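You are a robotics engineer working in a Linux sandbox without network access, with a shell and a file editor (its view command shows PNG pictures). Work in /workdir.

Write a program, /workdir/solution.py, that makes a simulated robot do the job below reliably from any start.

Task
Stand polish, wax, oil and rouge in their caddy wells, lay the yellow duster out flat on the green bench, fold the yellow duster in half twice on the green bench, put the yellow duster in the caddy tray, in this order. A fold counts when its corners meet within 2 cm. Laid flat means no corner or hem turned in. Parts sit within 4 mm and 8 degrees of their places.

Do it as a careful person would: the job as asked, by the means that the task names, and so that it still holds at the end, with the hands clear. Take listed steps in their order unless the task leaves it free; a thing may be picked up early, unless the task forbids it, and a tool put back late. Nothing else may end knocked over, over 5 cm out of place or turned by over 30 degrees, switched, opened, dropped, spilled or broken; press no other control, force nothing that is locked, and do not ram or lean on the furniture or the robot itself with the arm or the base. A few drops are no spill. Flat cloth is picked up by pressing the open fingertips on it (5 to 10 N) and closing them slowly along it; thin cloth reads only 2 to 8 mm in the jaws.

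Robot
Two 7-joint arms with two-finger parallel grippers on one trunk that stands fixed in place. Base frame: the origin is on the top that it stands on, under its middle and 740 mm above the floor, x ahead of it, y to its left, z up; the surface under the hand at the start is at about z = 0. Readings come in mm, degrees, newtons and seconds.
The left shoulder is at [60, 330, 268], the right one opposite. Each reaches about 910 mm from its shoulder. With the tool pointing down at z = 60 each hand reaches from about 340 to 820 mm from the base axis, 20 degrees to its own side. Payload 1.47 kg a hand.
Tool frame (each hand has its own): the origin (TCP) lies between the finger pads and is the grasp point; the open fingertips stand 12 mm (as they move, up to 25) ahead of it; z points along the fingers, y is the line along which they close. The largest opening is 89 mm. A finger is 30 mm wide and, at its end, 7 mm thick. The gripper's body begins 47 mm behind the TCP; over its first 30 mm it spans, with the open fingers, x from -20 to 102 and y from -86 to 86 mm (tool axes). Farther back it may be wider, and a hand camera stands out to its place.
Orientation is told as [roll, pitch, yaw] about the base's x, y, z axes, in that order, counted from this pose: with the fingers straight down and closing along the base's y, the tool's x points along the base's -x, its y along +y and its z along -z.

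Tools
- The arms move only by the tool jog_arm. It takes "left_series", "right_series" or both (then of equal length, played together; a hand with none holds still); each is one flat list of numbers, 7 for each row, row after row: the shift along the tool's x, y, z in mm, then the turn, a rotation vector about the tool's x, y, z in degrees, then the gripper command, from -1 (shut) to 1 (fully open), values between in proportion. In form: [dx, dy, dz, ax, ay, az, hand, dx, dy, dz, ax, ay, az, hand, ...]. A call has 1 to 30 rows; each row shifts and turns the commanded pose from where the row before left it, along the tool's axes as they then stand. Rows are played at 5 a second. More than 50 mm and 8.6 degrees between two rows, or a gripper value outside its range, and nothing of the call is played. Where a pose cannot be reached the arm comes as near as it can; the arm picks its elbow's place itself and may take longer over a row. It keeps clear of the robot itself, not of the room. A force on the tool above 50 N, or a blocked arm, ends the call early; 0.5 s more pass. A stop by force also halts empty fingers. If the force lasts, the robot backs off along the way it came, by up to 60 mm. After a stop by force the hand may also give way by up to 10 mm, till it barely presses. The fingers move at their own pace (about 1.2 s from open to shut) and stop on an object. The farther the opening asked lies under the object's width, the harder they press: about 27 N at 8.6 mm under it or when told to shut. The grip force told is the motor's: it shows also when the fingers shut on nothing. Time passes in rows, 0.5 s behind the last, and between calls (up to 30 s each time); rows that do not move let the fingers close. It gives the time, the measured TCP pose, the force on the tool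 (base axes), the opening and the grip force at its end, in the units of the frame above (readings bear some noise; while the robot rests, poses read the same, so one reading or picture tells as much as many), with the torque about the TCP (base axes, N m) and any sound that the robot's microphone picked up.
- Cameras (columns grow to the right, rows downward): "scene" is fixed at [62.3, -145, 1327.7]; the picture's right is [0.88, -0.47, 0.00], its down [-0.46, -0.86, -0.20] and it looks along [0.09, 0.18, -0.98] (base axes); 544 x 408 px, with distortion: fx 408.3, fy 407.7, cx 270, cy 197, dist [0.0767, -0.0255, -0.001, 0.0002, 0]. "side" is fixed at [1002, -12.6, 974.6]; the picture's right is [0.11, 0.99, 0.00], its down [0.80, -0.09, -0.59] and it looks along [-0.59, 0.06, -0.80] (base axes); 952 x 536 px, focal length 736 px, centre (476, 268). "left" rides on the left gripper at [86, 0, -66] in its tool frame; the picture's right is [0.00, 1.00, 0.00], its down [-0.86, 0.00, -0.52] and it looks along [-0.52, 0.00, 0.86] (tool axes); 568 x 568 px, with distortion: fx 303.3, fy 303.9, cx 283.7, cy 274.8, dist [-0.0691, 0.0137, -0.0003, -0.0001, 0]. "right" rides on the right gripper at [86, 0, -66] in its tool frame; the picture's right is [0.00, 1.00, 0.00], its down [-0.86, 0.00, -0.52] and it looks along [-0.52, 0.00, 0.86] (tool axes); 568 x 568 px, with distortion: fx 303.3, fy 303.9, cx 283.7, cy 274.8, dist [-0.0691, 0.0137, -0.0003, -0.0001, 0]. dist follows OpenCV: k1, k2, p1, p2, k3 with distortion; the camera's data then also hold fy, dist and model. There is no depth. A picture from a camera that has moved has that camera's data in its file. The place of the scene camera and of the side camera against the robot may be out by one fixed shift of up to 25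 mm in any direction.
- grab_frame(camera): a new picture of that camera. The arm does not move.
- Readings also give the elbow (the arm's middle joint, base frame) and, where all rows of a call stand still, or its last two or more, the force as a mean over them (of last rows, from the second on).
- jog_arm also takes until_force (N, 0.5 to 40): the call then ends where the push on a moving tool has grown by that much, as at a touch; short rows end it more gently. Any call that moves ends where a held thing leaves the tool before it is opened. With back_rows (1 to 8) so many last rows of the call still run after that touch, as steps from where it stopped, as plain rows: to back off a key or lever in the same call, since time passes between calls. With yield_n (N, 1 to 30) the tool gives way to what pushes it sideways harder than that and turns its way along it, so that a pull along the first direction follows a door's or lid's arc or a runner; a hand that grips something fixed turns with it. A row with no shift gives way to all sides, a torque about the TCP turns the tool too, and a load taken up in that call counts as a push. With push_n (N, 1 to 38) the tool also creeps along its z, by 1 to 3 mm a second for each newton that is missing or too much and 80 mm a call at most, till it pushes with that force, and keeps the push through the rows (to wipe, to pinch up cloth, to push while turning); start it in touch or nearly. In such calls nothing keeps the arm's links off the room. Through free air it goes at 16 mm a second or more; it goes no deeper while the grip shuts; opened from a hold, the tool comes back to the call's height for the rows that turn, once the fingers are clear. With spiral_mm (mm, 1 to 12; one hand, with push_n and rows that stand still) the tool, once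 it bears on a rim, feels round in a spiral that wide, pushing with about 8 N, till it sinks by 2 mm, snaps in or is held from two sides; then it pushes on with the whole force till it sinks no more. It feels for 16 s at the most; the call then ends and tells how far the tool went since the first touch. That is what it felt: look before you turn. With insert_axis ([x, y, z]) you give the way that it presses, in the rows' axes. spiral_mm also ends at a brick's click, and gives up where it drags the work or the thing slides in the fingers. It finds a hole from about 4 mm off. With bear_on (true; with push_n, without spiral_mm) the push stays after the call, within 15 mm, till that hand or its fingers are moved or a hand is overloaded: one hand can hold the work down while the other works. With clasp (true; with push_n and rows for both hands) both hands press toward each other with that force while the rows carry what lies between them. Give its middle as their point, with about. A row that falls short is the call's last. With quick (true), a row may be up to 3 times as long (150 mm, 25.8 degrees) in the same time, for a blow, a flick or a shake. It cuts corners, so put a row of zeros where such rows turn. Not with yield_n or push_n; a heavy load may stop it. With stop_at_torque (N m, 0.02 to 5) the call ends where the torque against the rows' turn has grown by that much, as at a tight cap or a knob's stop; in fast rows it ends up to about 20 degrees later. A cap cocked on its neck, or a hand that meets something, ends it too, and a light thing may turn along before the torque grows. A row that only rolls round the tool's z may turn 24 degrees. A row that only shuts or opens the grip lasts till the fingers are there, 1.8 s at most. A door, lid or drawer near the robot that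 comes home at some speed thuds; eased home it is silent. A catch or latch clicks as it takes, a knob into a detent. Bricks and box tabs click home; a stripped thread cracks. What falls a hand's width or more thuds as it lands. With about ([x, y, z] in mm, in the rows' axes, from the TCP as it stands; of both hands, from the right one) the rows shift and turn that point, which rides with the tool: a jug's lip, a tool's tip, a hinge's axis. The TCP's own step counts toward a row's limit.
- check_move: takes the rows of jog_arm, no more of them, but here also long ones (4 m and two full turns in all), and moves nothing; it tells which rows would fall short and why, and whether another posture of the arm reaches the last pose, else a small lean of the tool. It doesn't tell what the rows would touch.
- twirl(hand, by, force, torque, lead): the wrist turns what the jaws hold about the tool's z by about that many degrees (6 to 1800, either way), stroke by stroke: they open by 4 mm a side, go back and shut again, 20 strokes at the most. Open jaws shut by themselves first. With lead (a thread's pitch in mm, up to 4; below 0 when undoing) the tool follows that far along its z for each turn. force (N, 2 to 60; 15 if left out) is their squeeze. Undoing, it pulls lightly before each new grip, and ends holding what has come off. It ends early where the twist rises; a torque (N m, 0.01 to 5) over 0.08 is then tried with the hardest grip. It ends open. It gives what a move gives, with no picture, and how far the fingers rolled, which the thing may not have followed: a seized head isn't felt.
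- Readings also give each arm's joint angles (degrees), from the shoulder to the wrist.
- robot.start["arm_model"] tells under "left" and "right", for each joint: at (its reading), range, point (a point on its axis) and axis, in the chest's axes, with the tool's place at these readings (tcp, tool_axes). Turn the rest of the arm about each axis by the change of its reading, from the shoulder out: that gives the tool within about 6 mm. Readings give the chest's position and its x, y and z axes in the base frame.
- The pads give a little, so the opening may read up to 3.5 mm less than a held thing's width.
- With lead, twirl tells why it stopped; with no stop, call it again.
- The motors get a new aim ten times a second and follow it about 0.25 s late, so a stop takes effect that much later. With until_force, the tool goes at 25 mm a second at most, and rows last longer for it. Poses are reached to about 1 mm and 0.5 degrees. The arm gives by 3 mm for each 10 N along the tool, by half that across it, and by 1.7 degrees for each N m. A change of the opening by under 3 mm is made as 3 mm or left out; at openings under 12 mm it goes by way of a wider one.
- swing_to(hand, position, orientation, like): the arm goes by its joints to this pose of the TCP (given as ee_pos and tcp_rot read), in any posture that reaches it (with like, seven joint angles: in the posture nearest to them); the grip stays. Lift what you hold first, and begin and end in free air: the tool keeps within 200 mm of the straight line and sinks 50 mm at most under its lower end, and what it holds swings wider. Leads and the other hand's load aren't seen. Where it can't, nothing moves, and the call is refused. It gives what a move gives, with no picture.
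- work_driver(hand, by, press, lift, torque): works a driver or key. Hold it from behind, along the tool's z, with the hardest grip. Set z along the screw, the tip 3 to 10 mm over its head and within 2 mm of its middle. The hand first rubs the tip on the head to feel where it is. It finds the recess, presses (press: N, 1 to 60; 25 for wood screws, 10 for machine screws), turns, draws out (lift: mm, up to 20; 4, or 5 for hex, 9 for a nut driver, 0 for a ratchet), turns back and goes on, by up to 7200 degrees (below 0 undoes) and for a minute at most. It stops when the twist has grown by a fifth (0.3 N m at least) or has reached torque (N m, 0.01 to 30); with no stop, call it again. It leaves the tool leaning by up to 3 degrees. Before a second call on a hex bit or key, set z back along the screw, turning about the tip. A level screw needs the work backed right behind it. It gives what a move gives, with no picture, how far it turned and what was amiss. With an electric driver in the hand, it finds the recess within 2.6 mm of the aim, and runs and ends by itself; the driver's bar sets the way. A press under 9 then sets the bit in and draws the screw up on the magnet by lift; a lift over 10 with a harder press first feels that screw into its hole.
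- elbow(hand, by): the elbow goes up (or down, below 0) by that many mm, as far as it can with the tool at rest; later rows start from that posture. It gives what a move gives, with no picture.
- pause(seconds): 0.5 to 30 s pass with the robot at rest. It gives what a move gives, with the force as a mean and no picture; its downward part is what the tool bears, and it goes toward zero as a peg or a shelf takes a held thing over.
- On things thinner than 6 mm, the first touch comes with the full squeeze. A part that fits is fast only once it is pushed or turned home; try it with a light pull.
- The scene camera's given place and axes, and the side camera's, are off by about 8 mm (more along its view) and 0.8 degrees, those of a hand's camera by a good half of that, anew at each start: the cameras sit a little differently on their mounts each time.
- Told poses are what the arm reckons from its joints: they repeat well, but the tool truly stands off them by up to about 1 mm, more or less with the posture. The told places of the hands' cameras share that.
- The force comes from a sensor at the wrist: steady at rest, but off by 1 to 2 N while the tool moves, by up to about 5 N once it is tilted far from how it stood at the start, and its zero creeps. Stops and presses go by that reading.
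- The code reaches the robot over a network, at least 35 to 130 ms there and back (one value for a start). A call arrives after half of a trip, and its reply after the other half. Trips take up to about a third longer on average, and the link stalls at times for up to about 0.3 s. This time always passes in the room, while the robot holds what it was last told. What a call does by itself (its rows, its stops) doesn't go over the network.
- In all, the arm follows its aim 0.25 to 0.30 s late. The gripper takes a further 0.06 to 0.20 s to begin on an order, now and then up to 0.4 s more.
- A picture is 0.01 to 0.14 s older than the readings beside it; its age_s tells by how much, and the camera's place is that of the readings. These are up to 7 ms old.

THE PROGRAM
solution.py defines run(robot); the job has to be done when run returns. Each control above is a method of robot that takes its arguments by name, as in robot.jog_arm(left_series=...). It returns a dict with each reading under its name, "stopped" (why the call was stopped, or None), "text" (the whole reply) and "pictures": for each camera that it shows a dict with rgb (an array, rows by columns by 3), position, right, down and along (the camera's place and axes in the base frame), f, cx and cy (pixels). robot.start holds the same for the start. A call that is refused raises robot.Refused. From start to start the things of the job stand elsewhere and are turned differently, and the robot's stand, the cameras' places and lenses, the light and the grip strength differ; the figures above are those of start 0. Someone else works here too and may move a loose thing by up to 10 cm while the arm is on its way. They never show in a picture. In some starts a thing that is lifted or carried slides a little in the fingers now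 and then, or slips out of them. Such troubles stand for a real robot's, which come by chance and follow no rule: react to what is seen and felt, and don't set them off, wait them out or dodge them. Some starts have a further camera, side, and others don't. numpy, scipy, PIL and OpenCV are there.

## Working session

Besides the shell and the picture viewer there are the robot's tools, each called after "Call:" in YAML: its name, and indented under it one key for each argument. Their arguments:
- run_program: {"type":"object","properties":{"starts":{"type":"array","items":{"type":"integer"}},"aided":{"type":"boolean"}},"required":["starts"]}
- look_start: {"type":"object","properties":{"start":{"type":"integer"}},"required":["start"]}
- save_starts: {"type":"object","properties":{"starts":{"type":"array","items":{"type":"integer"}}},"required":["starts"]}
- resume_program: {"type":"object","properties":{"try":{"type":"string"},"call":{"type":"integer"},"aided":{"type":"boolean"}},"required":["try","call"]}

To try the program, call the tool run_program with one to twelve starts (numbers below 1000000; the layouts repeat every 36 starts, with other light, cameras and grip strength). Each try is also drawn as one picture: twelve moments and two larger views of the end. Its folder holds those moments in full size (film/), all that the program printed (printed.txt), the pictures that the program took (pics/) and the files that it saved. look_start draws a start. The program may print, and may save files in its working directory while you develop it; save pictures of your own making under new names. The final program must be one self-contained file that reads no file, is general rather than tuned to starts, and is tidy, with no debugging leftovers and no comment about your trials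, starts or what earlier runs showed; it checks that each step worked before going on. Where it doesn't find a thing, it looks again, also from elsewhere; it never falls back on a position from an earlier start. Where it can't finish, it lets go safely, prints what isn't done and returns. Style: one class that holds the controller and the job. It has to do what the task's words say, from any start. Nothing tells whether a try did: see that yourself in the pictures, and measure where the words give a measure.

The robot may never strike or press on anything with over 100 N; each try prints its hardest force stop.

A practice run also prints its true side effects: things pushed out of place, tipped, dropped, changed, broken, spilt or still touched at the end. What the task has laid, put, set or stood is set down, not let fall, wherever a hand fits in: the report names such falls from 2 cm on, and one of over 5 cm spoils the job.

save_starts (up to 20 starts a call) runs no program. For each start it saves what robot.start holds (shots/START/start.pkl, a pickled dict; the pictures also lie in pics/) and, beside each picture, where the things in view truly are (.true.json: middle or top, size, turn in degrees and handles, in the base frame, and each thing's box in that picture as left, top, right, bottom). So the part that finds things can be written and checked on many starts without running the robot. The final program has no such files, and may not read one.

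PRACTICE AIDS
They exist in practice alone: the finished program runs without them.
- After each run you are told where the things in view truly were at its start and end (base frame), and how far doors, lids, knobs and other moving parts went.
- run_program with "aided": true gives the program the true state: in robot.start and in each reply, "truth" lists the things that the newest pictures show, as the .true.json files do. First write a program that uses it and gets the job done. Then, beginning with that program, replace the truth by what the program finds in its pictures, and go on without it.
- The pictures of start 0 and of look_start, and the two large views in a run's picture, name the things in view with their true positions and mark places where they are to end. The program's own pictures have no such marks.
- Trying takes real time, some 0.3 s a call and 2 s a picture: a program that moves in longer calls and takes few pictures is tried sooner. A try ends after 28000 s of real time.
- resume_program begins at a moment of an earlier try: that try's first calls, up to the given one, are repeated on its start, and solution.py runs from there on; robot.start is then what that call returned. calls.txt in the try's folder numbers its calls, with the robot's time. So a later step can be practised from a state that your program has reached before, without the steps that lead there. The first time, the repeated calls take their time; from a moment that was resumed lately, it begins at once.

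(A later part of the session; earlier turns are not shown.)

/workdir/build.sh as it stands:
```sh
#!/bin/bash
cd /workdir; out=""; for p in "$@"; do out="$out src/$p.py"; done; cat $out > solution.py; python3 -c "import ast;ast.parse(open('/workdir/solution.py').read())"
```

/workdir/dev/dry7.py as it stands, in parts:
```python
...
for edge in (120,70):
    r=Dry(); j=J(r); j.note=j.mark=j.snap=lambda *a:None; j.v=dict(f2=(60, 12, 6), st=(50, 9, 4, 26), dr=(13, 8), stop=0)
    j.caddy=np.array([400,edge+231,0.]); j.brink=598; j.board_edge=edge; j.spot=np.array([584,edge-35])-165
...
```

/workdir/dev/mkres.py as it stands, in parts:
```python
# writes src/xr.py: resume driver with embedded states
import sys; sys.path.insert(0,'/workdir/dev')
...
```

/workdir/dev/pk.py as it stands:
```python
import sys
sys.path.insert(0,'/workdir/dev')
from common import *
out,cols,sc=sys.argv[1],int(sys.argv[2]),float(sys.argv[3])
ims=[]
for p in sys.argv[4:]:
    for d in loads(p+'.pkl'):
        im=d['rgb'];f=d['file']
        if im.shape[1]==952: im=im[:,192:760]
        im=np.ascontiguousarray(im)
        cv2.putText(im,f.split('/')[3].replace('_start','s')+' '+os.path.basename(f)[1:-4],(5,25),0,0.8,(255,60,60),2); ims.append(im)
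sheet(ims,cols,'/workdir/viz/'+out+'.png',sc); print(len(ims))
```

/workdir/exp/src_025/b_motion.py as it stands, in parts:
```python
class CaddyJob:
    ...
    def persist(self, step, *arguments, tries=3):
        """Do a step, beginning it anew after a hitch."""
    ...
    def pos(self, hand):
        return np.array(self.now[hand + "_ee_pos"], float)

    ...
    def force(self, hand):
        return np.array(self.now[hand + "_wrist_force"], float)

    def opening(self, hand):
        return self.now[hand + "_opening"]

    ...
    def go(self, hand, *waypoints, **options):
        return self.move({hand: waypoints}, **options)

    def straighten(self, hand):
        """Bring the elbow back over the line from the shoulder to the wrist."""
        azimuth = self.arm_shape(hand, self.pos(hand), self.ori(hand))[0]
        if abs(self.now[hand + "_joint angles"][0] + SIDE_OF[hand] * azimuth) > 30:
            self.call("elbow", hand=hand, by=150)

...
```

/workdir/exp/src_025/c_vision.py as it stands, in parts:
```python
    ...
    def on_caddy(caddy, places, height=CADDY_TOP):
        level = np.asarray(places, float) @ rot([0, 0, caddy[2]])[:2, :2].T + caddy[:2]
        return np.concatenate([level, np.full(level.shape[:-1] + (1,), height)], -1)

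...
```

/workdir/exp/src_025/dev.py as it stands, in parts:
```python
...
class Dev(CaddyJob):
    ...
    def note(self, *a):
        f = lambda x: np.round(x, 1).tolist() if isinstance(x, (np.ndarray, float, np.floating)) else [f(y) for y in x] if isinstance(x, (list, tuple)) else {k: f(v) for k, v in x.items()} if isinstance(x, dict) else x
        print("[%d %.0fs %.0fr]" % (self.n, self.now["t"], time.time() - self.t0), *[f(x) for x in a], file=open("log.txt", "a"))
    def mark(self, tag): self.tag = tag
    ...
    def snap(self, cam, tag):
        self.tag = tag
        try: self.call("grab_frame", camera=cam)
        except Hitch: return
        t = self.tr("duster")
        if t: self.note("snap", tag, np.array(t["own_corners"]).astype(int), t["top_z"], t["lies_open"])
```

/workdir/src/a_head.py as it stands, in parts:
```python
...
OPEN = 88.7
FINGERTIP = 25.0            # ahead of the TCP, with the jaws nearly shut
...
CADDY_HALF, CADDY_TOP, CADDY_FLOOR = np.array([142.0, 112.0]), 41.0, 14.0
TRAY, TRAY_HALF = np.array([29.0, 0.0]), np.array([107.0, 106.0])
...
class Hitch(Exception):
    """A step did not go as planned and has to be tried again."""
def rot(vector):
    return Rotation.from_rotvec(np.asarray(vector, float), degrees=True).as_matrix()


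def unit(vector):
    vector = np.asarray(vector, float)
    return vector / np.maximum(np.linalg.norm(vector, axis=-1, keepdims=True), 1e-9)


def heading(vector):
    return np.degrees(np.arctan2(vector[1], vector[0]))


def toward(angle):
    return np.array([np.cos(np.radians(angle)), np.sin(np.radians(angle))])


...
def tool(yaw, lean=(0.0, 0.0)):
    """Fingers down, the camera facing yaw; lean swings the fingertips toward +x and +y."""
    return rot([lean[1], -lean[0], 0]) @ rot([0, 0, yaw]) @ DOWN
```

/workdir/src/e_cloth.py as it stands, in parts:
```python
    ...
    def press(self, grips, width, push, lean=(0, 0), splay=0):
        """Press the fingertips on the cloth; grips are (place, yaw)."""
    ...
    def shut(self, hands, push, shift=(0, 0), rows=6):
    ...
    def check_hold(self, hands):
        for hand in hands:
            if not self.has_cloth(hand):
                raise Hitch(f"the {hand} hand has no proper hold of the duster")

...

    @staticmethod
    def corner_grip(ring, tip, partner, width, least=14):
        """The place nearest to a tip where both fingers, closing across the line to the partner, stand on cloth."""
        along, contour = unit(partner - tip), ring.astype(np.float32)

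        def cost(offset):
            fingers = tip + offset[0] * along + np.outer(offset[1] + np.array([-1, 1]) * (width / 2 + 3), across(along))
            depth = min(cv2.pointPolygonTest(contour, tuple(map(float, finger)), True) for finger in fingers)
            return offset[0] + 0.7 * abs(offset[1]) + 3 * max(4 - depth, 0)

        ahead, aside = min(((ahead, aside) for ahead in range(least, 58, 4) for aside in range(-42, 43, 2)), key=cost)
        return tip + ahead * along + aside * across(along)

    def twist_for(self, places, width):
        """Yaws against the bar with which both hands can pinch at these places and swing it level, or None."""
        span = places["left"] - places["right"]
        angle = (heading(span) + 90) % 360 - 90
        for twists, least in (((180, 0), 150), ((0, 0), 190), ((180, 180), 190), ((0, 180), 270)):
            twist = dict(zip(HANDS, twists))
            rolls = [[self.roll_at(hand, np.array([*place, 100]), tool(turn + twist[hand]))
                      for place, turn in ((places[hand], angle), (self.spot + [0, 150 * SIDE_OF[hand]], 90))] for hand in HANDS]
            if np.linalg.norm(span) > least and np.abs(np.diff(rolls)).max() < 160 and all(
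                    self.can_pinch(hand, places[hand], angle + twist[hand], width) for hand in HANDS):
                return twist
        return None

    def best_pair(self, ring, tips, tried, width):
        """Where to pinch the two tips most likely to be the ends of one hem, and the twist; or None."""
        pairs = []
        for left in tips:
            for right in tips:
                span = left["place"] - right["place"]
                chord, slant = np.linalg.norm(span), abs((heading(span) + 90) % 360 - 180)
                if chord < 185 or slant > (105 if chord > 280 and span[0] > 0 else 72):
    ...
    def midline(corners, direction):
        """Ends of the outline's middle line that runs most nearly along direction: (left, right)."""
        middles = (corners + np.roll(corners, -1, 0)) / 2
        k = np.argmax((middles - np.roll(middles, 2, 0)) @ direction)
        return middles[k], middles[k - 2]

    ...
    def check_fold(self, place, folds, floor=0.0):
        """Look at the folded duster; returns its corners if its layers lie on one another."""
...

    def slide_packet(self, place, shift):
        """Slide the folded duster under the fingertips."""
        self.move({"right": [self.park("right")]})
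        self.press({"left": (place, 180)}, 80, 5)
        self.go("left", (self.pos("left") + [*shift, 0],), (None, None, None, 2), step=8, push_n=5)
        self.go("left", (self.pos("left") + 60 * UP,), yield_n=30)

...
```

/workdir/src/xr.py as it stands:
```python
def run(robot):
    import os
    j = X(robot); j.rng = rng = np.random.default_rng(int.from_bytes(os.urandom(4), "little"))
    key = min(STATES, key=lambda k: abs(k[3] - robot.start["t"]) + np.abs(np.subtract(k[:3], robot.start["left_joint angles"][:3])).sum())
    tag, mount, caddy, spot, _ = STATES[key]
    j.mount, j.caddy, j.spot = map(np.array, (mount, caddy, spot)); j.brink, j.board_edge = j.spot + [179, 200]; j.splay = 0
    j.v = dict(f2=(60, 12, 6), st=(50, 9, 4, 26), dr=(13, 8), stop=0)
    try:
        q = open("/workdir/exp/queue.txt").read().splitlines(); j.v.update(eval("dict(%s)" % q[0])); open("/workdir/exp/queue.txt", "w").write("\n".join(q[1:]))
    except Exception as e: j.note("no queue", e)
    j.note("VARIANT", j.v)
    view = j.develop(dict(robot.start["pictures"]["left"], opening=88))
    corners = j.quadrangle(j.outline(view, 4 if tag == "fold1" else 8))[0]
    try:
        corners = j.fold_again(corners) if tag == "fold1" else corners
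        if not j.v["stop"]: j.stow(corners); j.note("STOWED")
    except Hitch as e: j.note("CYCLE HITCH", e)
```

```bash
cd /workdir; cat runs/032_start3/log.txt | cut -c1-250; cat runs/032_start3/moves.txt | cut -c1-420; python3 dev/pk.py a 3 0.8 '032_start3/p*'
```

```text
[0 569s 0r] no queue list index out of range
[0 569s 0r] VARIANT {'f2': [60, 12, 6], 'st': [50, 9, 4, 26], 'dr': [13, 8], 'stop': 0}
[6 582s 58r] pinched [['left', [443.6, 44.2, 28.9], [-2.0, -1.6, 8.7], 12.3], ['right', [442.6, -90.0, 31.1], [-2.6, 0.5, 9.4], 6.4]]
[7 583s 66r] lifted [12.0, 4.8]
[8 583s 68r] snap scooped [[574, 59, 2], [571, 58, 4], [568, 49, 1], [575, 45, 5]] 63.0 0.2
[10 589s 120r] snap hung [[595, 359, 3], [561, 408, 6], [535, 409, 15], [529, 253, 42]] 164.0 0.1
[12 593s 149r] snap laid [[607, 319, -2], [561, 405, 13], [518, 407, 17], [524, 253, 20]] 73.0 0.2
[14 596s 170r] snap freed [[607, 319, -2], [561, 405, 11], [518, 407, 15], [524, 253, 20]] 74.0 0.2
[22 614s 236r] CYCLE HITCH stopped in row 2 (left hand): the held thing left the tool; the commanded pose is now the measured one
1 572.3 jog_arm None ([422.1, 46.9, 128.9], [65.9, 4.3, -27.2, 130.9, -0.7, 42.0, 129.3], [110.1, 277.1, 557.0], 50.1, [0.3, -0.8, 0.2]) ([420.7, -91.0, 130.7], [108.8, -45.6, -86.5, 144.9, -44.2, 32.2, -36.1], [175.8, -509.1, 475.1], 50.1, [-0.2, 0.1, -0.1])
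2 574.2 elbow None ([422.0, 46.4, 129.4], [66.0, 4.2, -27.2, 130.9, -0.7, 42.1, 129.2], [110.0, 278.0, 556.9], 50.1, [0.2, -0.6, 0.3]) ([420.5, -91.3, 130.6], [89.4, -12.2, -62.2, 147.0, 25.9, 25.8, -87.0], [106.1, -368.1, 560.2], 50.1, [0.1, -0.1, 0.0])
3 575.5 jog_arm None ([422.2, 45.7, 48.2], [68.8, 16.4, -29.2, 133.5, 11.0, 29.4, 121.2], [130.1, 220.9, 535.9], 50.1, [0.2, -0.6, 0.4]) ([421.6, -91.8, 48.3], [91.4, 19.6, -62.8, 141.8, 78.1, 38.0, -127.0], [104.0, -208.0, 535.9], 50.1, [0.0, -0.3, -0.2])
4 577.1 jog_arm None ([421.2, 46.7, 28.7], [67.3, 19.2, -27.2, 133.9, 13.8, 26.4, 119.3], [135.9, 210.0, 529.0], 50.1, [0.2, -0.8, -0.2]) ([421.5, -92.0, 29.4], [87.6, 23.7, -58.7, 141.0, 83.6, 39.4, -131.1], [110.8, -189.0, 524.9], 50.1, [-0.2, 0.1, 0.1])
5 578.4 jog_arm None ([422.6, 46.1, 24.8], [66.8, 20.1, -26.7, 133.5, 14.4, 26.0, 118.7], [139.1, 206.0, 527.1], 51.2, [-2.6, 1.9, 11.0]) ([422.1, -91.7, 28.7], [87.2, 24.2, -58.5, 140.6, 83.0, 40.0, -130.6], [112.1, -187.0, 523.9], 50.7, [-2.2, -3.1, 8.9])
6 582.0 jog_arm None ([443.6, 44.2, 28.9], [64.5, 21.7, -26.1, 130.2, 15.3, 27.0, 116.4], [145.9, 202.9, 523.0], 12.3, [-2.0, -1.6, 8.7]) ([442.6, -90.0, 31.1], [83.8, 26.6, -57.4, 137.2, 82.8, 42.3, -130.6], [121.1, -178.9, 516.9], 6.4, [-2.6, 0.5, 9.4])
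7 582.8 jog_arm None ([442.4, 45.8, 58.6], [66.7, 17.2, -29.0, 130.0, 11.0, 31.8, 119.5], [135.1, 220.1, 533.8], 12.0, [0.1, -0.5, -0.1]) ([442.1, -91.0, 61.8], [88.6, 19.6, -62.4, 138.7, 73.7, 39.6, -123.8], [110.0, -209.8, 535.9], 4.8, [0.2, 0.3, -0.5])
9 589.4 jog_arm None ([561.0, 410.1, 163.4], [49.9, 5.6, -59.9, 129.8, 13.1, 33.1, 70.3], [130.1, 317.1, 557.0], 12.0, [0.4, -0.5, 0.1]) ([560.6, 273.3, 164.3], [75.6, 59.9, -50.0, 62.8, 63.3, 50.4, -72.1], [165.9, -78.1, 386.0], 4.8, [0.1, -0.1, -0.3])
11 592.8 jog_arm None ([438.2, 409.8, 50.1], [47.4, 1.3, -57.5, 156.3, 17.0, 10.9, 63.7], [116.0, 333.8, 560.2], 12.0, [0.5, -0.9, 0.1]) ([439.1, 273.4, 49.9], [91.4, 56.2, -43.1, 87.9, 72.7, 31.8, -79.9], [90.0, -64.2, 398.9], 5.3, [0.3, -0.3, 0.2])
13 596.5 jog_arm None ([417.9, 411.5, 170.6], [36.1, -22.8, -46.9, 142.4, -19.9, 55.3, 92.9], [16.8, 408.2, 551.9], 33.9, [0.0, -0.3, -0.1]) ([415.7, 274.1, 169.9], [91.4, 45.3, -50.1, 83.9, 61.6, 54.4, -66.6], [95.3, -97.2, 449.9], 34.4, [0.1, 0.2, 0.0])
15 601.0 jog_arm None ([417.8, 411.4, 170.2], [36.1, -22.8, -46.9, 142.4, -19.8, 55.3, 92.9], [18.3, 408.1, 552.1], 33.9, [0.0, -0.3, 0.0]) ([371.9, -430.0, 261.4], [120.7, 35.8, -146.3, 137.6, 19.6, 74.5, -36.9], [16.0, -198.0, 530.9], 88.8, [0.0, -0.1, 0.0])
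16 604.1 jog_arm None ([463.5, 341.4, 171.6], [65.2, -19.9, -63.7, 135.3, -21.7, 55.7, 15.4], [69.9, 419.8, 551.0], 80.9, [0.2, -0.8, 0.4]) ([372.2, -430.1, 261.3], [120.4, 35.9, -146.1, 137.6, 19.7, 74.5, -36.5], [16.0, -198.0, 530.9], 88.8, [0.1, -0.2, -0.2])
17 605.1 elbow None ([463.2, 341.2, 171.4], [59.5, -16.8, -58.8, 135.7, -17.8, 54.5, 12.4], [68.9, 403.1, 556.1], 80.4, [0.2, -0.6, 0.1]) ([372.2, -430.1, 261.3], [120.4, 35.9, -146.1, 137.6, 19.7, 74.5, -36.5], [16.0, -198.0, 530.9], 88.8, [0.1, -0.3, -0.1])
18 606.5 jog_arm None ([463.4, 342.6, 62.4], [61.9, 11.0, -62.3, 141.9, 17.4, 34.1, -14.6], [139.2, 282.0, 551.0], 80.4, [0.3, -0.6, 0.7]) ([372.1, -430.2, 261.2], [120.4, 35.9, -146.1, 137.7, 19.7, 74.5, -36.5], [16.0, -198.0, 530.9], 88.8, [0.1, -0.4, -0.2])
19 608.1 jog_arm None ([463.9, 342.1, 42.6], [56.8, 15.3, -56.3, 141.8, 24.5, 31.8, -19.6], [153.8, 266.0, 543.0], 80.9, [0.0, -0.3, 0.8]) ([372.2, -430.1, 261.3], [120.4, 35.9, -146.1, 137.6, 19.7, 74.5, -36.5], [16.0, -198.0, 530.9], 88.8, [0.1, -0.4, -0.1])
20 609.3 jog_arm None ([463.9, 342.0, 39.6], [56.2, 15.9, -55.4, 141.8, 25.5, 31.4, -20.3], [156.9, 262.9, 542.1], 80.9, [0.0, -0.4, 1.5]) ([372.2, -430.1, 261.3], [120.4, 35.9, -146.1, 137.6, 19.7, 74.5, -36.5], [16.0, -198.0, 530.9], 88.8, [0.1, -0.3, -0.2])
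21 612.4 jog_arm None ([413.0, 347.4, 32.4], [64.0, 5.8, -64.7, 152.9, 13.5, 25.0, -12.8], [125.9, 304.0, 557.1], 80.1, [-0.5, -1.8, 6.6]) ([372.2, -430.1, 261.3], [120.4, 35.9, -146.1, 137.6, 19.7, 74.5, -36.5], [16.0, -198.0, 530.9], 88.8, [0.1, -0.3, -0.1])
22 613.5 jog_arm stopped in row 2 (left hand): the held thing left the tool; the commanded pose is now the measured one ([411.4, 347.2, 60.2], [65.9, -8.9, -70.9, 152.5, -16.3, 31.4, 9.6], [94.1, 376.1, 560.1], 78.7, [0.4, -0.1, 0.9]) ([372.3, -429.9, 261.1], [120.4, 35.9, -146.1, 137.6, 19.7, 74.5, -36.6], [16.2, -197.0, 531.2], 88.8, [0.0, 0.1, 0.1])
4
```

View /workdir/viz/a.png

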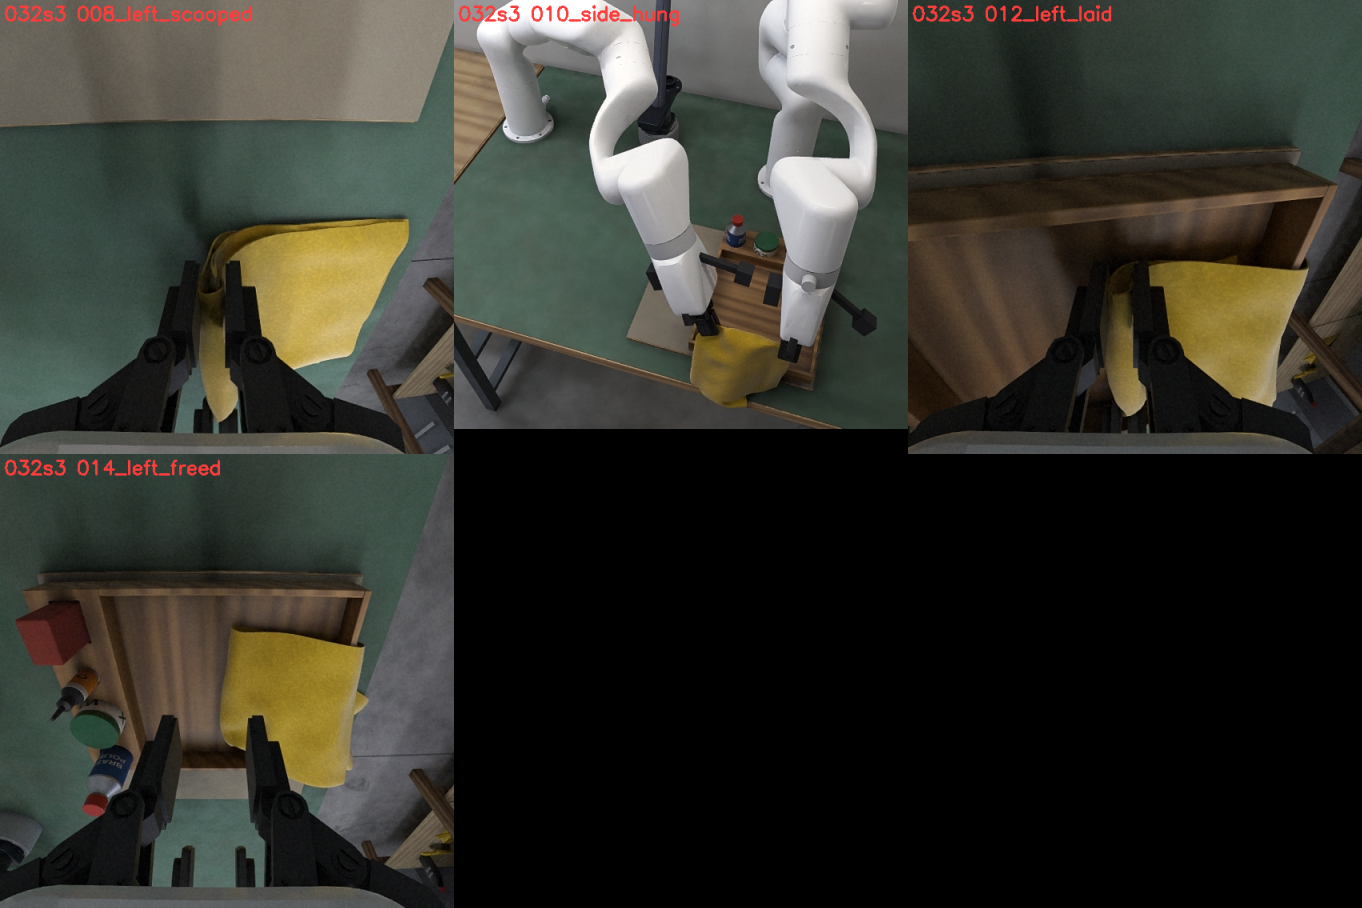

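```bash
cd /workdir; cp src/e_cloth.py exp/e_cloth_032.py; python3 - <<'E'
s=open('src/e_cloth.py').read()
i=s.index("    def slide_packet")
s=s[:i]+'''    @staticmethod
    def tips_at(place, height, way, lean):
        """The pose with the fingertips at this place, closing along the way and trailing behind by lean."""
        axes = tool(heading(way) + 90, -lean * way)
        return np.array([*place, height]) - FINGERTIP * axes[:, 2], axes

    def stow(self, corners):
        """Take the folded duster by its four corners and lay it in the tray."""
        tip = max(corners, key=sum)
        inward, (width, push, lean) = unit(corners.mean(0) - tip), self.v["st"]
        self.press({"left": (tip + inward * (width / 2 - 6), heading(inward) + 270)}, width, push, lean * inward)
        self.shut(["left"], push, inward * (width - 8) / 2, 12)
        self.snap("left", "scooped")
        way, middle, hang = toward(45 + self.caddy[2]), self.on_caddy(self.caddy, TRAY)[:2], 244 - width
        slant, first, last = self.v["dr"]

        def at(ahead, height, lean):
            return self.tips_at(middle + ahead * way, CADDY_FLOOR + height, way, lean)

        self.go("left", self.tips_at(self.pos("left")[:2] + 90 * inward, hang + 55, way, 0), at(first + 30, hang + 45, 0), (None, None, None, 3), step=25)
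        self.snap("side", "hung")
        self.snap("left", "hung")
        self.go("left", at(first, hang + 20, 5), at(first + 10, hang - 3, 5), at((first + last) / 2 + 15, hang / 2, slant), at(last, 14, slant), step=15)
        self.check_hold(["left"])
        self.snap("left", "laid")
        point = self.pos("left")
        self.grip["left"] = 2.0
        self.go("left", (point + [*(10 * way), 3], None, 28, 4), (None, None, None, 2), (point + [*(25 * way), 40],), (point + [*(35 * way), 120],), step=15)
        self.mark("stowed")
        corners = self.check_fold(middle, 2, CADDY_FLOOR)
        if np.any(np.abs((corners - middle) @ rot([0, 0, self.caddy[2]])[:2, :2]) > TRAY_HALF + 4):
            raise Hitch("the duster is not within the tray")
'''
open('src/e_cloth.py','w').write(s)
r=open('src/xr.py').read()
r=r.replace("st=(50, 9, 4, 26), dr=(13, 8)","st=(60, 9, 3), dr=(20, -125, 68)")
open('src/xr.py','w').write(r)
E
sed -i 's/st=(50, 9, 4, 26), dr=(13, 8)/st=(60, 9, 3), dr=(20, -125, 68)/' dev/dry7.py; ./build.sh a_head b_motion c_vision c2_parts d_parts e_cloth dev xb xs xr; cd dev; python3 dry7.py 2>&1 | grep -v "^left$\|^near$"; cat dry4.py | head -80
```

```text
"""Kinematic dry run of the cloth primitives on synthetic outlines."""
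from load_sol import *
S=build('a_head','b_motion','c_vision','c2_parts','d_parts','e_cloth'); J=S['CaddyJob']; HANDS=S['HANDS']
class Dry:
    class Refused(Exception): pass
    def __init__(s):
        s.start=start(0); s.now=dict(s.start); s.warn={}; s.tag=''
    def jog_arm(s,until_force=None,**kw):
        for h in HANDS:
            if h+'_series' not in kw: continue
            p=np.array(s.now[h+'_ee_pos']);R=Rotation.from_euler('xyz',s.now[h+'_tcp_rot'],degrees=True).as_matrix()@DOWN
            rows=np.reshape(kw[h+'_series'],(-1,7)); assert len(rows)<=30
            if until_force==2.5: rows=rows[:2]
            j7=s.now[h+'_joint angles'][6]
            for r in rows:
                assert np.linalg.norm(r[:3])<=50 and np.linalg.norm(r[3:6])<=8.6,r
                p=p+R@r[:3];R=R@rot(r[3:6])
                az,lean,reach=J.arm_shape(h,p,R); lean=J.elbow_lean(J,h,p,R); roll=J.roll_at(J,h,p,R)
                if lean>124 or reach>636 or reach<138 or abs(roll)>168: s.warn.setdefault((s.tag,h),[]).append((p.round().tolist(),round(lean),round(reach),round(roll)))
            s.now[h+'_joint angles']=[-S['SIDE_OF'][h]*az,0,0,0,0,0,roll]
            s.now[h+'_ee_pos']=p.tolist();s.now[h+'_tcp_rot']=Rotation.from_matrix(R@DOWN).as_euler('xyz',degrees=True).tolist();s.now[h+'_opening']=max(7,(rows[-1,6]+1)*44.35)
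        s.now['stopped']=None
        return dict(s.now)
    def elbow(s,**k): return dict(s.now)
def square(c,turn,a=335,b=335):
    R=rot([0,0,turn])[:2,:2]; P=np.array([[-a,-b],[a,-b],[a,b],[-a,b]])/2@R.T+c
    return P,np.concatenate([np.linspace(p,q,int(np.linalg.norm(p-q)/2),endpoint=False) for p,q in zip(P,np.roll(P,-1,0))])
if __name__=='__main__':
  for edge in (120,70):
    r=Dry(); j=J(r); j.note=j.mark=j.snap=lambda *a:None; j.v=dict(ahead=14,w1=50,in2=13,inset=10)
    j.caddy=np.array([400,edge+231,0.]); j.brink=598; j.board_edge=edge; j.spot=np.array([584,edge-35])-165
    j.poses={n:(j.on_caddy(j.caddy,S['WELLS'][n],14),np.eye(3)) for n in S['PARTS']}
    j.picture=lambda:None
    def cf(place,folds,floor=0.):
        j.look_from([place[0] - 20, place[1] + 20 * (folds == 1), floor + (440, 320)[folds - 1]], [*place, floor], 180)
        return square(place,0,335 if folds==1 else 168,168)[0]
    j.check_fold=cf
    home=lambda: j.look_from([j.spot[0]-15,j.spot[1]+100,560],[j.spot[0]-15,j.spot[1],0],180)
    for turn in (0,8,-8):
        P,ring=square(j.spot,turn)
        for k,nm in enumerate(('right','far','left','near')):
          for a,b in ((P[k],P[(k+1)%4]),(P[(k+1)%4],P[k])):
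            pl={'left':j.corner_grip(ring,a,b,54),'right':j.corner_grip(ring,b,a,54)}; ang=(S['heading'](a-b)+90)%360-90
            if not -20<ang<200: continue
            tw=j.twist_for(pl,54); print(edge,turn,nm,round(ang),tw)
            if tw: r.tag='spread %d %s'%(turn,nm); home(); j.spread_once(ring,pl,tw,54)
        r.tag='haul%d'%turn; home(); P2,ring2=square(j.spot+[100,10],turn); ring2[:,0]=np.minimum(ring2[:,0],600); print('haul',j.haul_in(ring2))
        r.tag='f1 %d'%turn; home(); c=j.fold_once(P); r.tag='f2'; c=j.fold_again(c); r.tag='stow'; j.stow(c)
    r.tag='fetch'; home(); P,ring=square(j.caddy[:2]+[29,0],0,168,168)
    j.draw_out(ring,[dict(place=P[k],edges=[S['unit'](P[k-1]-P[k]),S['unit'](P[(k+1)%4]-P[k])],odds=.5) for k in range(4)])
    for k,v in r.warn.items(): print(k,len(v),v[0],max(v,key=lambda w:w[2]))
```

Call:
resume_program:
  try: "025_start3"
  call: 243
  aided: true

```text
start 3: the program ran to its end; ended at 604 s after 19 calls; force stops 0; side effects: none; picture: runs/033_start3/film.png
truly, at the start (base frame, mm): small oil bottle middle [512.0, 170.0, 53.0], turned 90.0 degrees; brass polish bottle middle [352.0, 49.0, 19.0], turned 4.0 degrees; wax tin middle [424.0, 106.0, 31.0], turned 97.0 degrees; red rouge bar middle [411.0, 173.0, 44.0], turned 69.0 degrees; yellow duster middle [410.0, -100.0, 23.0], its own corners [[452.0, -49.0, 1.0], [522.0, -132.0, 1.0], [368.0, -64.0, 40.0], [334.0, 2.0, 9.0]], 21% lying open; green bench top [200.0, 195.0, 0.0], turned -90.0 degrees; caddy tray top [429.0, 351.0, 14.0], turned 90.0 degrees; oak polishing caddy middle [400.0, 351.0, 25.0], turned 90.0 degrees; polishing board middle [400.0, 295.0, 5.0], turned 90.0 degrees
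truly, at the end (base frame, mm): small oil bottle middle [292.0, 381.0, 58.0], turned -164.0 degrees; brass polish bottle middle [292.0, 265.0, 62.0], turned -180.0 degrees; wax tin middle [292.0, 328.0, 39.0], turned -126.0 degrees; red rouge bar middle [292.0, 435.0, 49.0], turned 90.0 degrees; yellow duster middle [426.0, 334.0, 29.0], its own corners [[507.0, 427.0, 15.0], [502.0, 429.0, 17.0], [501.0, 256.0, 22.0], [496.0, 410.0, 20.0]], 27% lying open; green bench top [200.0, 195.0, 0.0], turned -90.0 degrees; caddy tray top [429.0, 351.0, 14.0], turned 90.0 degrees; oak polishing caddy middle [400.0, 351.0, 25.0], turned 90.0 degrees; polishing board middle [400.0, 295.0, 5.0], turned 90.0 degrees
```

```bash
cd /workdir; cat runs/033_start3/log.txt | cut -c1-250; python3 dev/pk.py a 3 0.8 '033_start3/p*'
```

```text
[0 569s 0r] no queue list index out of range
[0 569s 0r] VARIANT {'f2': [60, 12, 6], 'st': [60, 9, 3], 'dr': [20, -125, 68], 'stop': 0}
[5 579s 38r] pinched [['left', [539.8, 23.5, 28.2], [1.6, 1.0, 9.3], 3.6]]
[6 580s 42r] lifted [3.6]
[7 580s 44r] snap scooped [[534, 24, 37], [534, 26, 46], [558, 50, 1], [537, 21, 35]] 56.0 0.2
[9 586s 72r] snap hung [[362, 285, 250], [361, 286, 258], [475, 239, 42], [365, 282, 247]] 269.0 0.1
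[10 586s 74r] snap hung [[362, 285, 250], [361, 286, 258], [475, 239, 42], [365, 282, 247]] 269.0 0.1
[12 591s 115r] snap laid [[480, 402, 34], [481, 406, 42], [501, 256, 22], [483, 399, 32]] 77.0 0.2
[19 604s 148r] TRUE stowed [[507, 427, 15], [502, 429, 17], [501, 256, 22], [496, 410, 20]] 67.0 27.0 max 173.1
[19 604s 148r] folded [[330.3, 281.9], [431.7, 200.3], [509.8, 420.6], [403.3, 436.6]] excess [-57.3, -34.9, 6.1, 68.7] blunt 8.6 wavy 47.5
[19 604s 148r] CYCLE HITCH the duster's corners do not meet
6
```

View /workdir/viz/a.png

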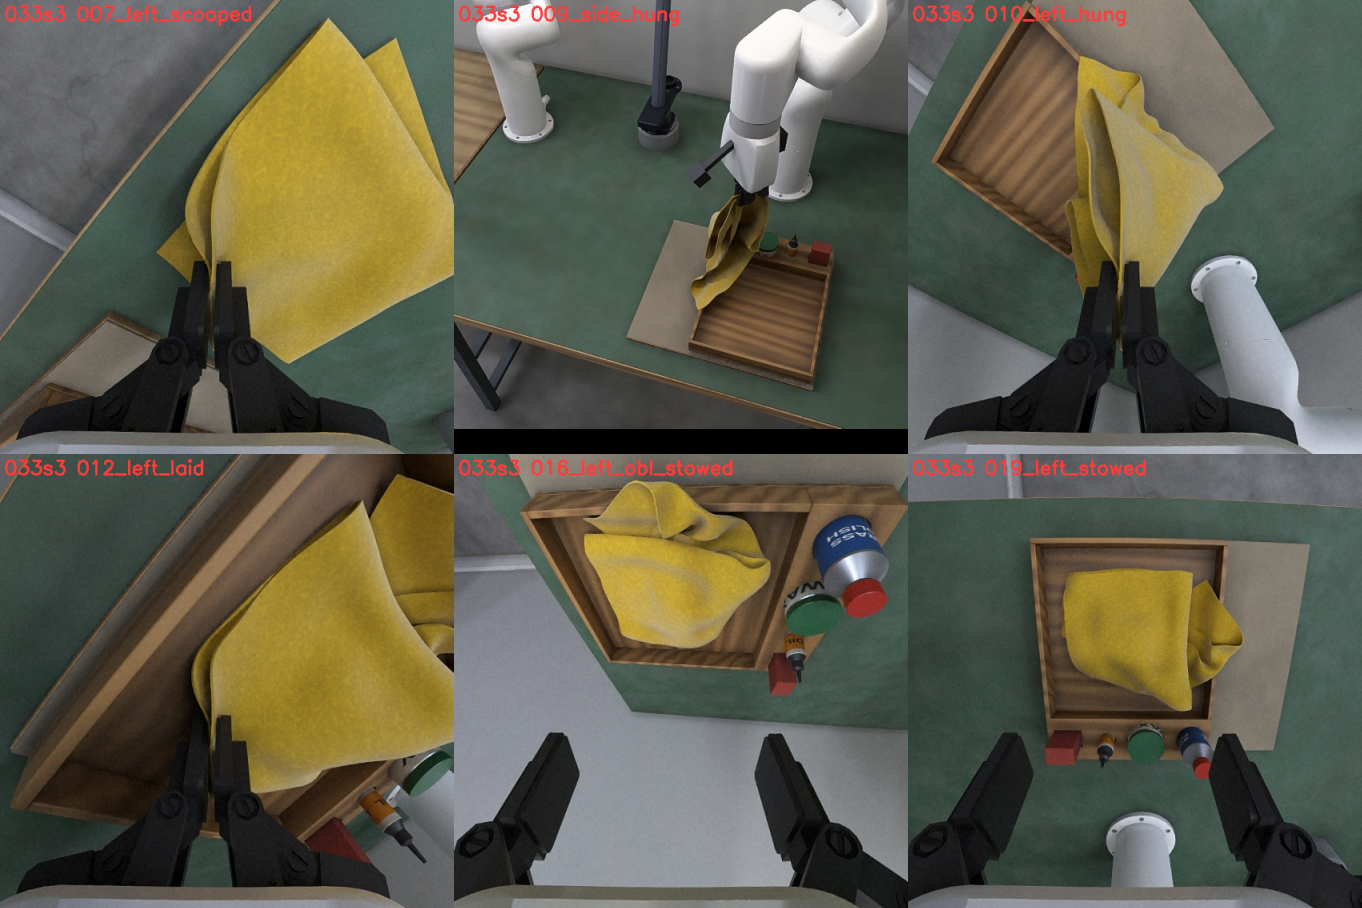

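```bash
cd /workdir; cp src/e_cloth.py exp/e_cloth_033.py; python3 - <<'E'
s=open('src/e_cloth.py').read()
i=s.index("    @staticmethod\n    def tips_at")
s=s[:i]+'''    def slide_out(self, corners):
        """Slide the folded duster until its loose hems reach over the bench's edge; returns y of its four corners."""
        near, far = self.midline(corners, toward(180))
        middle, angle = (near + far) / 2, heading(far - near)
        corner = (max(corners, key=sum) - middle) @ rot([0, 0, angle])[:2, :2]
        goal = np.array([self.brink + self.v["ov"] - corner[0], middle[1]])
        self.press({"left": (middle, 180 + angle)}, 80, 6)
        height = self.pos("left")[2]
        self.go("left", ([*goal, height], tool(180), None, 8), (None, None, None, 2), push_n=6)
        self.persist(lambda: self.go("left", ([*goal, 110],), yield_n=30))
        self.snap("left", "slid")
        return goal[1] + corner[1]

    def take_corners(self, y):
        """Take the overhanging corners by their faces, the lower finger coming up from beneath them."""
        pitch, depth, low = self.v["cl"]
        axes = rot([0, 0, -15]) @ tool(180, (0, pitch - 90))

        def at(ahead, height, width):
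            """The pose by the lower fingertip."""
            tip = np.array([self.brink + 19, y, height]) + ahead * np.r_[toward(255), 0]
            return tip + axes @ [0, width / 2, -FINGERTIP * np.sqrt(1 - (width / 101) ** 2)], axes, width

        self.go("left", ([self.brink + 30, y + 20, 150], axes, OPEN), at(-15, 20, OPEN))
        self.straighten("left")
        if self.go("left", at(-15, -low, OPEN), at(depth, -low, OPEN), step=10, until_force=8):
            raise Hitch("the hand met something at the bench's edge")
        self.snap("left", "under")
        self.go("left", (*at(depth, -low / 3, 70), 3), (*at(depth - 2, 3, 40), 3), (*at(depth - 2, 3, 0), 5), (None, None, None, 3))
        self.note("pinched", [("left", self.pos("left"), self.force("left"), self.opening("left"))])
        self.snap("left", "clamped")
        self.check_hold(["left"])

    def stow(self, corners):
        """Take the folded duster by its four corners and lay it in the tray."""
        self.take_corners(self.slide_out(corners))
        way, middle, hang = toward(45 + self.caddy[2]), self.on_caddy(self.caddy, TRAY)[:2], 198
        slant, first, last, tilt = self.v["dr"]

        def at(place, height, lean):
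            """The pose by the fingertips, with the duster's diagonal hanging from them."""
            axes = tool(heading(way) + 90, -lean * way) @ rot([0, tilt, 0])
            return np.array([*place, CADDY_FLOOR + height]) - FINGERTIP * axes[:, 2], axes

        point = self.pos("left")
        self.go("left", (point + [-10, -10, 50],), at(point[:2] - [90, 90], hang + 20, 10), at(point[:2] - [90, 70], hang + 50, 0),
                at(middle + (first + 30) * way, hang + 45, 0), (None, None, None, 3), step=25)
        self.snap("side", "hung")
        self.snap("left", "hung")
        self.go("left", *(at(middle + ahead * way, height, lean) for ahead, height, lean in (
            (first, hang + 20, 5), (first + 10, hang - 3, 5), ((first + last) / 2 + 15, hang / 2, slant), (last, 18, slant))), step=15)
        self.check_hold(["left"])
        self.snap("left", "laid")
        point = self.pos("left")
        self.grip["left"] = 2.0
        self.go("left", (point + [*(10 * way), 3], None, 28, 4), (None, None, None, 2), (point + [*(25 * way), 40],), (point + [*(35 * way), 120],), step=15)
        self.mark("stowed")
        corners = self.check_fold(middle, 2, CADDY_FLOOR)
        if np.any(np.abs((corners - middle) @ rot([0, 0, self.caddy[2]])[:2, :2]) > TRAY_HALF + 4):
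            raise Hitch("the duster is not within the tray")
'''
open('src/e_cloth.py','w').write(s)
for f in ('src/xr.py','dev/dry7.py'):
    r=open(f).read()
    r=r.replace("st=(60, 9, 3), dr=(20, -125, 68)","ov=38, cl=(27, 36, 48), dr=(15, -125, 80, 30)")
    open(f,'w').write(r)
E
./build.sh a_head b_motion c_vision c2_parts d_parts e_cloth dev xb xs xr; cd dev; python3 dry7.py 2>&1 | grep -v "^left$\|^near$"
```

```text
('stow', 'left') 42 ([388.0, 228.0, 280.0], 127, 260, -42) ([388.0, 228.0, 280.0], 127, 260, -42)
('stow', 'left') 42 ([388.0, 178.0, 280.0], 126, 264, -30) ([388.0, 178.0, 280.0], 126, 264, -30)
```

Call:
resume_program:
  try: "025_start3"
  call: 243
  aided: true

```text
start 3: the program ran to its end; ended at 589 s after 11 calls; force stops 1, the hardest at 59 N; side effects: none; picture: runs/034_start3/film.png
truly, at the start (base frame, mm): small oil bottle middle [512.0, 170.0, 53.0], turned 90.0 degrees; brass polish bottle middle [352.0, 49.0, 19.0], turned 4.0 degrees; wax tin middle [424.0, 106.0, 31.0], turned 97.0 degrees; red rouge bar middle [411.0, 173.0, 44.0], turned 69.0 degrees; yellow duster middle [410.0, -100.0, 23.0], its own corners [[452.0, -49.0, 1.0], [522.0, -132.0, 1.0], [368.0, -64.0, 40.0], [334.0, 2.0, 9.0]], 21% lying open; green bench top [200.0, 195.0, 0.0], turned -90.0 degrees; caddy tray top [429.0, 351.0, 14.0], turned 90.0 degrees; oak polishing caddy middle [400.0, 351.0, 25.0], turned 90.0 degrees; polishing board middle [400.0, 295.0, 5.0], turned 90.0 degrees
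truly, at the end (base frame, mm): small oil bottle middle [292.0, 381.0, 58.0], turned -164.0 degrees; brass polish bottle middle [292.0, 265.0, 62.0], turned -180.0 degrees; wax tin middle [292.0, 328.0, 39.0], turned -126.0 degrees; red rouge bar middle [292.0, 435.0, 49.0], turned 90.0 degrees; yellow duster middle [549.0, -20.0, 3.0], its own corners [[626.0, 61.0, -13.0], [628.0, 62.0, -5.0], [618.0, 53.0, -9.0], [628.0, 48.0, -7.0]], 26% lying open; green bench top [200.0, 195.0, 0.0], turned -90.0 degrees; caddy tray top [429.0, 351.0, 14.0], turned 90.0 degrees; polishing board middle [400.0, 295.0, 5.0], turned 90.0 degrees; oak polishing caddy middle [400.0, 351.0, 25.0], turned 90.0 degrees
```

```bash
cd /workdir; cat runs/034_start3/log.txt | cut -c1-250; cut -c1-200 runs/034_start3/moves.txt; python3 dev/pk.py a 3 0.8 '034_start3/p*'
```

```text
[0 569s 0r] no queue list index out of range
[0 569s 0r] VARIANT {'f2': [60, 12, 6], 'ov': 38, 'cl': [27, 36, 48], 'dr': [15, -125, 80, 30], 'stop': 0}
[7 578s 37r] snap slid [[626, 61, -13], [628, 62, -5], [618, 53, -9], [628, 48, -6]] 22.0 0.3
[10 587s 55r] snap under [[626, 61, -13], [628, 62, -5], [618, 53, -9], [628, 48, -7]] 22.0 0.3
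[11 589s 60r] CYCLE HITCH stopped in row 5 (left hand): the force on the tool passed its limit at 59 N (the readings are from after the stop); the commanded pose is now the measured one
1 570.7 jog_arm None ([487.9, -23.8, 129.0], [63.7, 24.3, -27.3, 104.9, 13.7, 53.7, 29.9], [154.1, 194.1, 516.0], 80.1, [0.4, -0.4, 0.3]) ([370.6, -429.9, 259.7], [43.9, -47.7, -46.6, 137.0, -32.9, 81
2 571.9 jog_arm None ([488.4, -21.9, 48.6], [60.8, 31.9, -23.5, 107.9, 18.0, 43.4, 27.0], [174.1, 169.1, 491.1], 80.1, [0.2, -0.3, 0.4]) ([370.6, -429.9, 259.7], [43.9, -47.7, -46.6, 137.0, -32.9, 81.
3 573.5 jog_arm None ([487.9, -23.5, 29.1], [60.1, 34.1, -22.4, 107.9, 19.1, 41.2, 26.4], [179.0, 162.0, 483.1], 80.1, [-0.2, -0.3, 0.3]) ([370.6, -429.9, 259.7], [43.9, -47.7, -46.6, 137.0, -32.9, 81
4 574.7 jog_arm None ([487.7, -23.5, 22.2], [59.9, 34.9, -22.0, 107.9, 19.4, 40.4, 26.2], [181.1, 159.9, 480.0], 80.1, [0.3, -0.5, 0.0]) ([370.6, -429.9, 259.7], [43.9, -47.7, -46.6, 137.0, -32.9, 81.
5 577.3 jog_arm None ([553.8, -23.8, 18.9], [53.0, 43.8, -21.0, 92.8, 19.5, 46.9, 24.0], [218.2, 150.9, 444.9], 80.9, [-2.0, -0.4, 6.0]) ([370.6, -429.8, 259.7], [44.0, -47.6, -46.6, 137.0, -32.9, 81.
6 578.5 jog_arm None ([551.2, -22.1, 105.2], [54.3, 35.3, -23.2, 91.5, 15.3, 56.5, 26.5], [199.1, 172.9, 478.9], 80.1, [0.2, -0.3, -0.2]) ([370.6, -429.8, 259.7], [43.9, -47.6, -46.6, 137.0, -32.9, 81
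8 581.8 jog_arm None ([618.9, 64.2, 65.6], [7.6, 51.6, -1.9, 83.0, 66.0, 78.2, -44.2], [320.0, 297.1, 409.2], 88.8, [0.2, -0.3, 0.2]) ([370.5, -429.9, 259.7], [43.9, -47.7, -46.6, 137.0, -32.9, 81.5, 
9 587.2 jog_arm None ([605.7, 15.9, -3.0], [10.5, 59.4, 1.7, 80.7, 68.4, 70.9, -47.3], [333.9, 278.0, 372.0], 88.8, [0.2, -0.4, 0.3]) ([370.6, -429.9, 259.7], [43.9, -47.6, -46.6, 137.0, -32.9, 81.5, 
11 588.9 jog_arm stopped in row 5 (left hand): the force on the tool passed its limit at 59 N (the readings are from after the stop); the commanded pose is now the measured one ([607.6, 22.3, -0.2], [
2
```

View /workdir/viz/a.png

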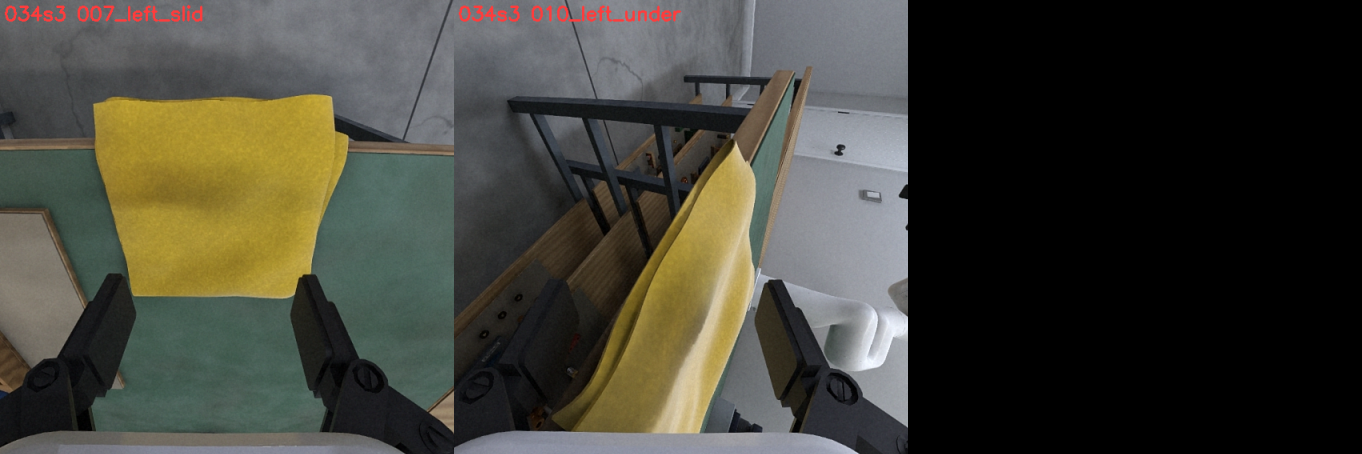

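```bash
cd /workdir; python3 - <<'E'
s=open('src/e_cloth.py').read()
s=s.replace('''            tip = np.array([self.brink + 19, y, height]) + ahead * np.r_[toward(255), 0]''','''            tip = np.array([self.brink + 23, y - depth, height]) + back * np.r_[toward(75), 0]''').replace("def at(ahead, height, width):","def at(back, height, width):")
s=s.replace('''        self.go("left", ([self.brink + 30, y + 20, 150], axes, OPEN), at(-15, 20, OPEN))
        self.straighten("left")
        if self.go("left", at(-15, -low, OPEN), at(depth, -low, OPEN), step=10, until_force=8):
            raise Hitch("the hand met something at the bench's edge")
        self.snap("left", "under")
        self.go("left", (*at(depth, -low / 3, 70), 3), (*at(depth - 2, 3, 40), 3), (*at(depth - 2, 3, 0), 5), (None, None, None, 3))
''','''        self.go("left", ([self.brink + 30, y + 20, 150], axes, OPEN), at(55, 20, OPEN))
        self.straighten("left")
        if self.go("left", at(55, -low, OPEN), at(0, -low, OPEN), (*at(0, -low / 3, 70), 3), (*at(2, 3, 40), 3), step=10, until_force=8):
            raise Hitch("the hand met something at the bench's edge")
        self.snap("left", "under")
        self.go("left", (*at(2, 3, 0), 5), (None, None, None, 3))
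''')
s=s.replace("at(middle + (first + 30) * way, hang + 45, 0)","at(middle + (first + 30) * way, hang + 45, 15)").replace("(first, hang + 20, 5), (first + 10, hang - 3, 5)","(first, hang + 20, 18), (first + 10, hang - 3, 15)")
open('src/e_cloth.py','w').write(s)
for f in ('src/xr.py','dev/dry7.py'):
    r=open(f).read()
    r=r.replace("ov=38, cl=(27, 36, 48), dr=(15, -125, 80, 30)","ov=52, cl=(27, 40, 52), dr=(15, -120, 80, 28)")
    open(f,'w').write(r)
E
./build.sh a_head b_motion c_vision c2_parts d_parts e_cloth dev xb xs xr; cd dev; python3 dry7.py 2>&1 | grep -v "^left$\|^near$"
```

```text
('stow', 'left') 12 ([347.0, 286.0, 261.0], 124, 277, -59) ([347.0, 286.0, 261.0], 124, 277, -59)
('stow', 'left') 15 ([354.0, 243.0, 270.0], 124, 273, -49) ([354.0, 243.0, 270.0], 124, 273, -49)
```

Call:
resume_program:
  try: "025_start3"
  call: 243
  aided: true

```text
start 3: the program ran to its end; ended at 618 s after 25 calls; force stops 0; side effects: none; picture: runs/035_start3/film.png
truly, at the start (base frame, mm): small oil bottle middle [512.0, 170.0, 53.0], turned 90.0 degrees; brass polish bottle middle [352.0, 49.0, 19.0], turned 4.0 degrees; wax tin middle [424.0, 106.0, 31.0], turned 97.0 degrees; red rouge bar middle [411.0, 173.0, 44.0], turned 69.0 degrees; yellow duster middle [410.0, -100.0, 23.0], its own corners [[452.0, -49.0, 1.0], [522.0, -132.0, 1.0], [368.0, -64.0, 40.0], [334.0, 2.0, 9.0]], 21% lying open; green bench top [200.0, 195.0, 0.0], turned -90.0 degrees; caddy tray top [429.0, 351.0, 14.0], turned 90.0 degrees; oak polishing caddy middle [400.0, 351.0, 25.0], turned 90.0 degrees; polishing board middle [400.0, 295.0, 5.0], turned 90.0 degrees
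truly, at the end (base frame, mm): small oil bottle middle [292.0, 381.0, 58.0], turned -164.0 degrees; brass polish bottle middle [292.0, 265.0, 62.0], turned -180.0 degrees; wax tin middle [292.0, 328.0, 39.0], turned -126.0 degrees; red rouge bar middle [292.0, 435.0, 49.0], turned 90.0 degrees; yellow duster middle [430.0, 373.0, 19.0], its own corners [[497.0, 460.0, 45.0], [496.0, 459.0, 46.0], [487.0, 454.0, 17.0], [501.0, 449.0, 28.0]], 27% lying open; green bench top [200.0, 195.0, 0.0], turned -90.0 degrees; caddy tray top [429.0, 351.0, 14.0], turned 90.0 degrees; oak polishing caddy middle [400.0, 351.0, 25.0], turned 90.0 degrees; polishing board middle [400.0, 295.0, 5.0], turned 90.0 degrees
```

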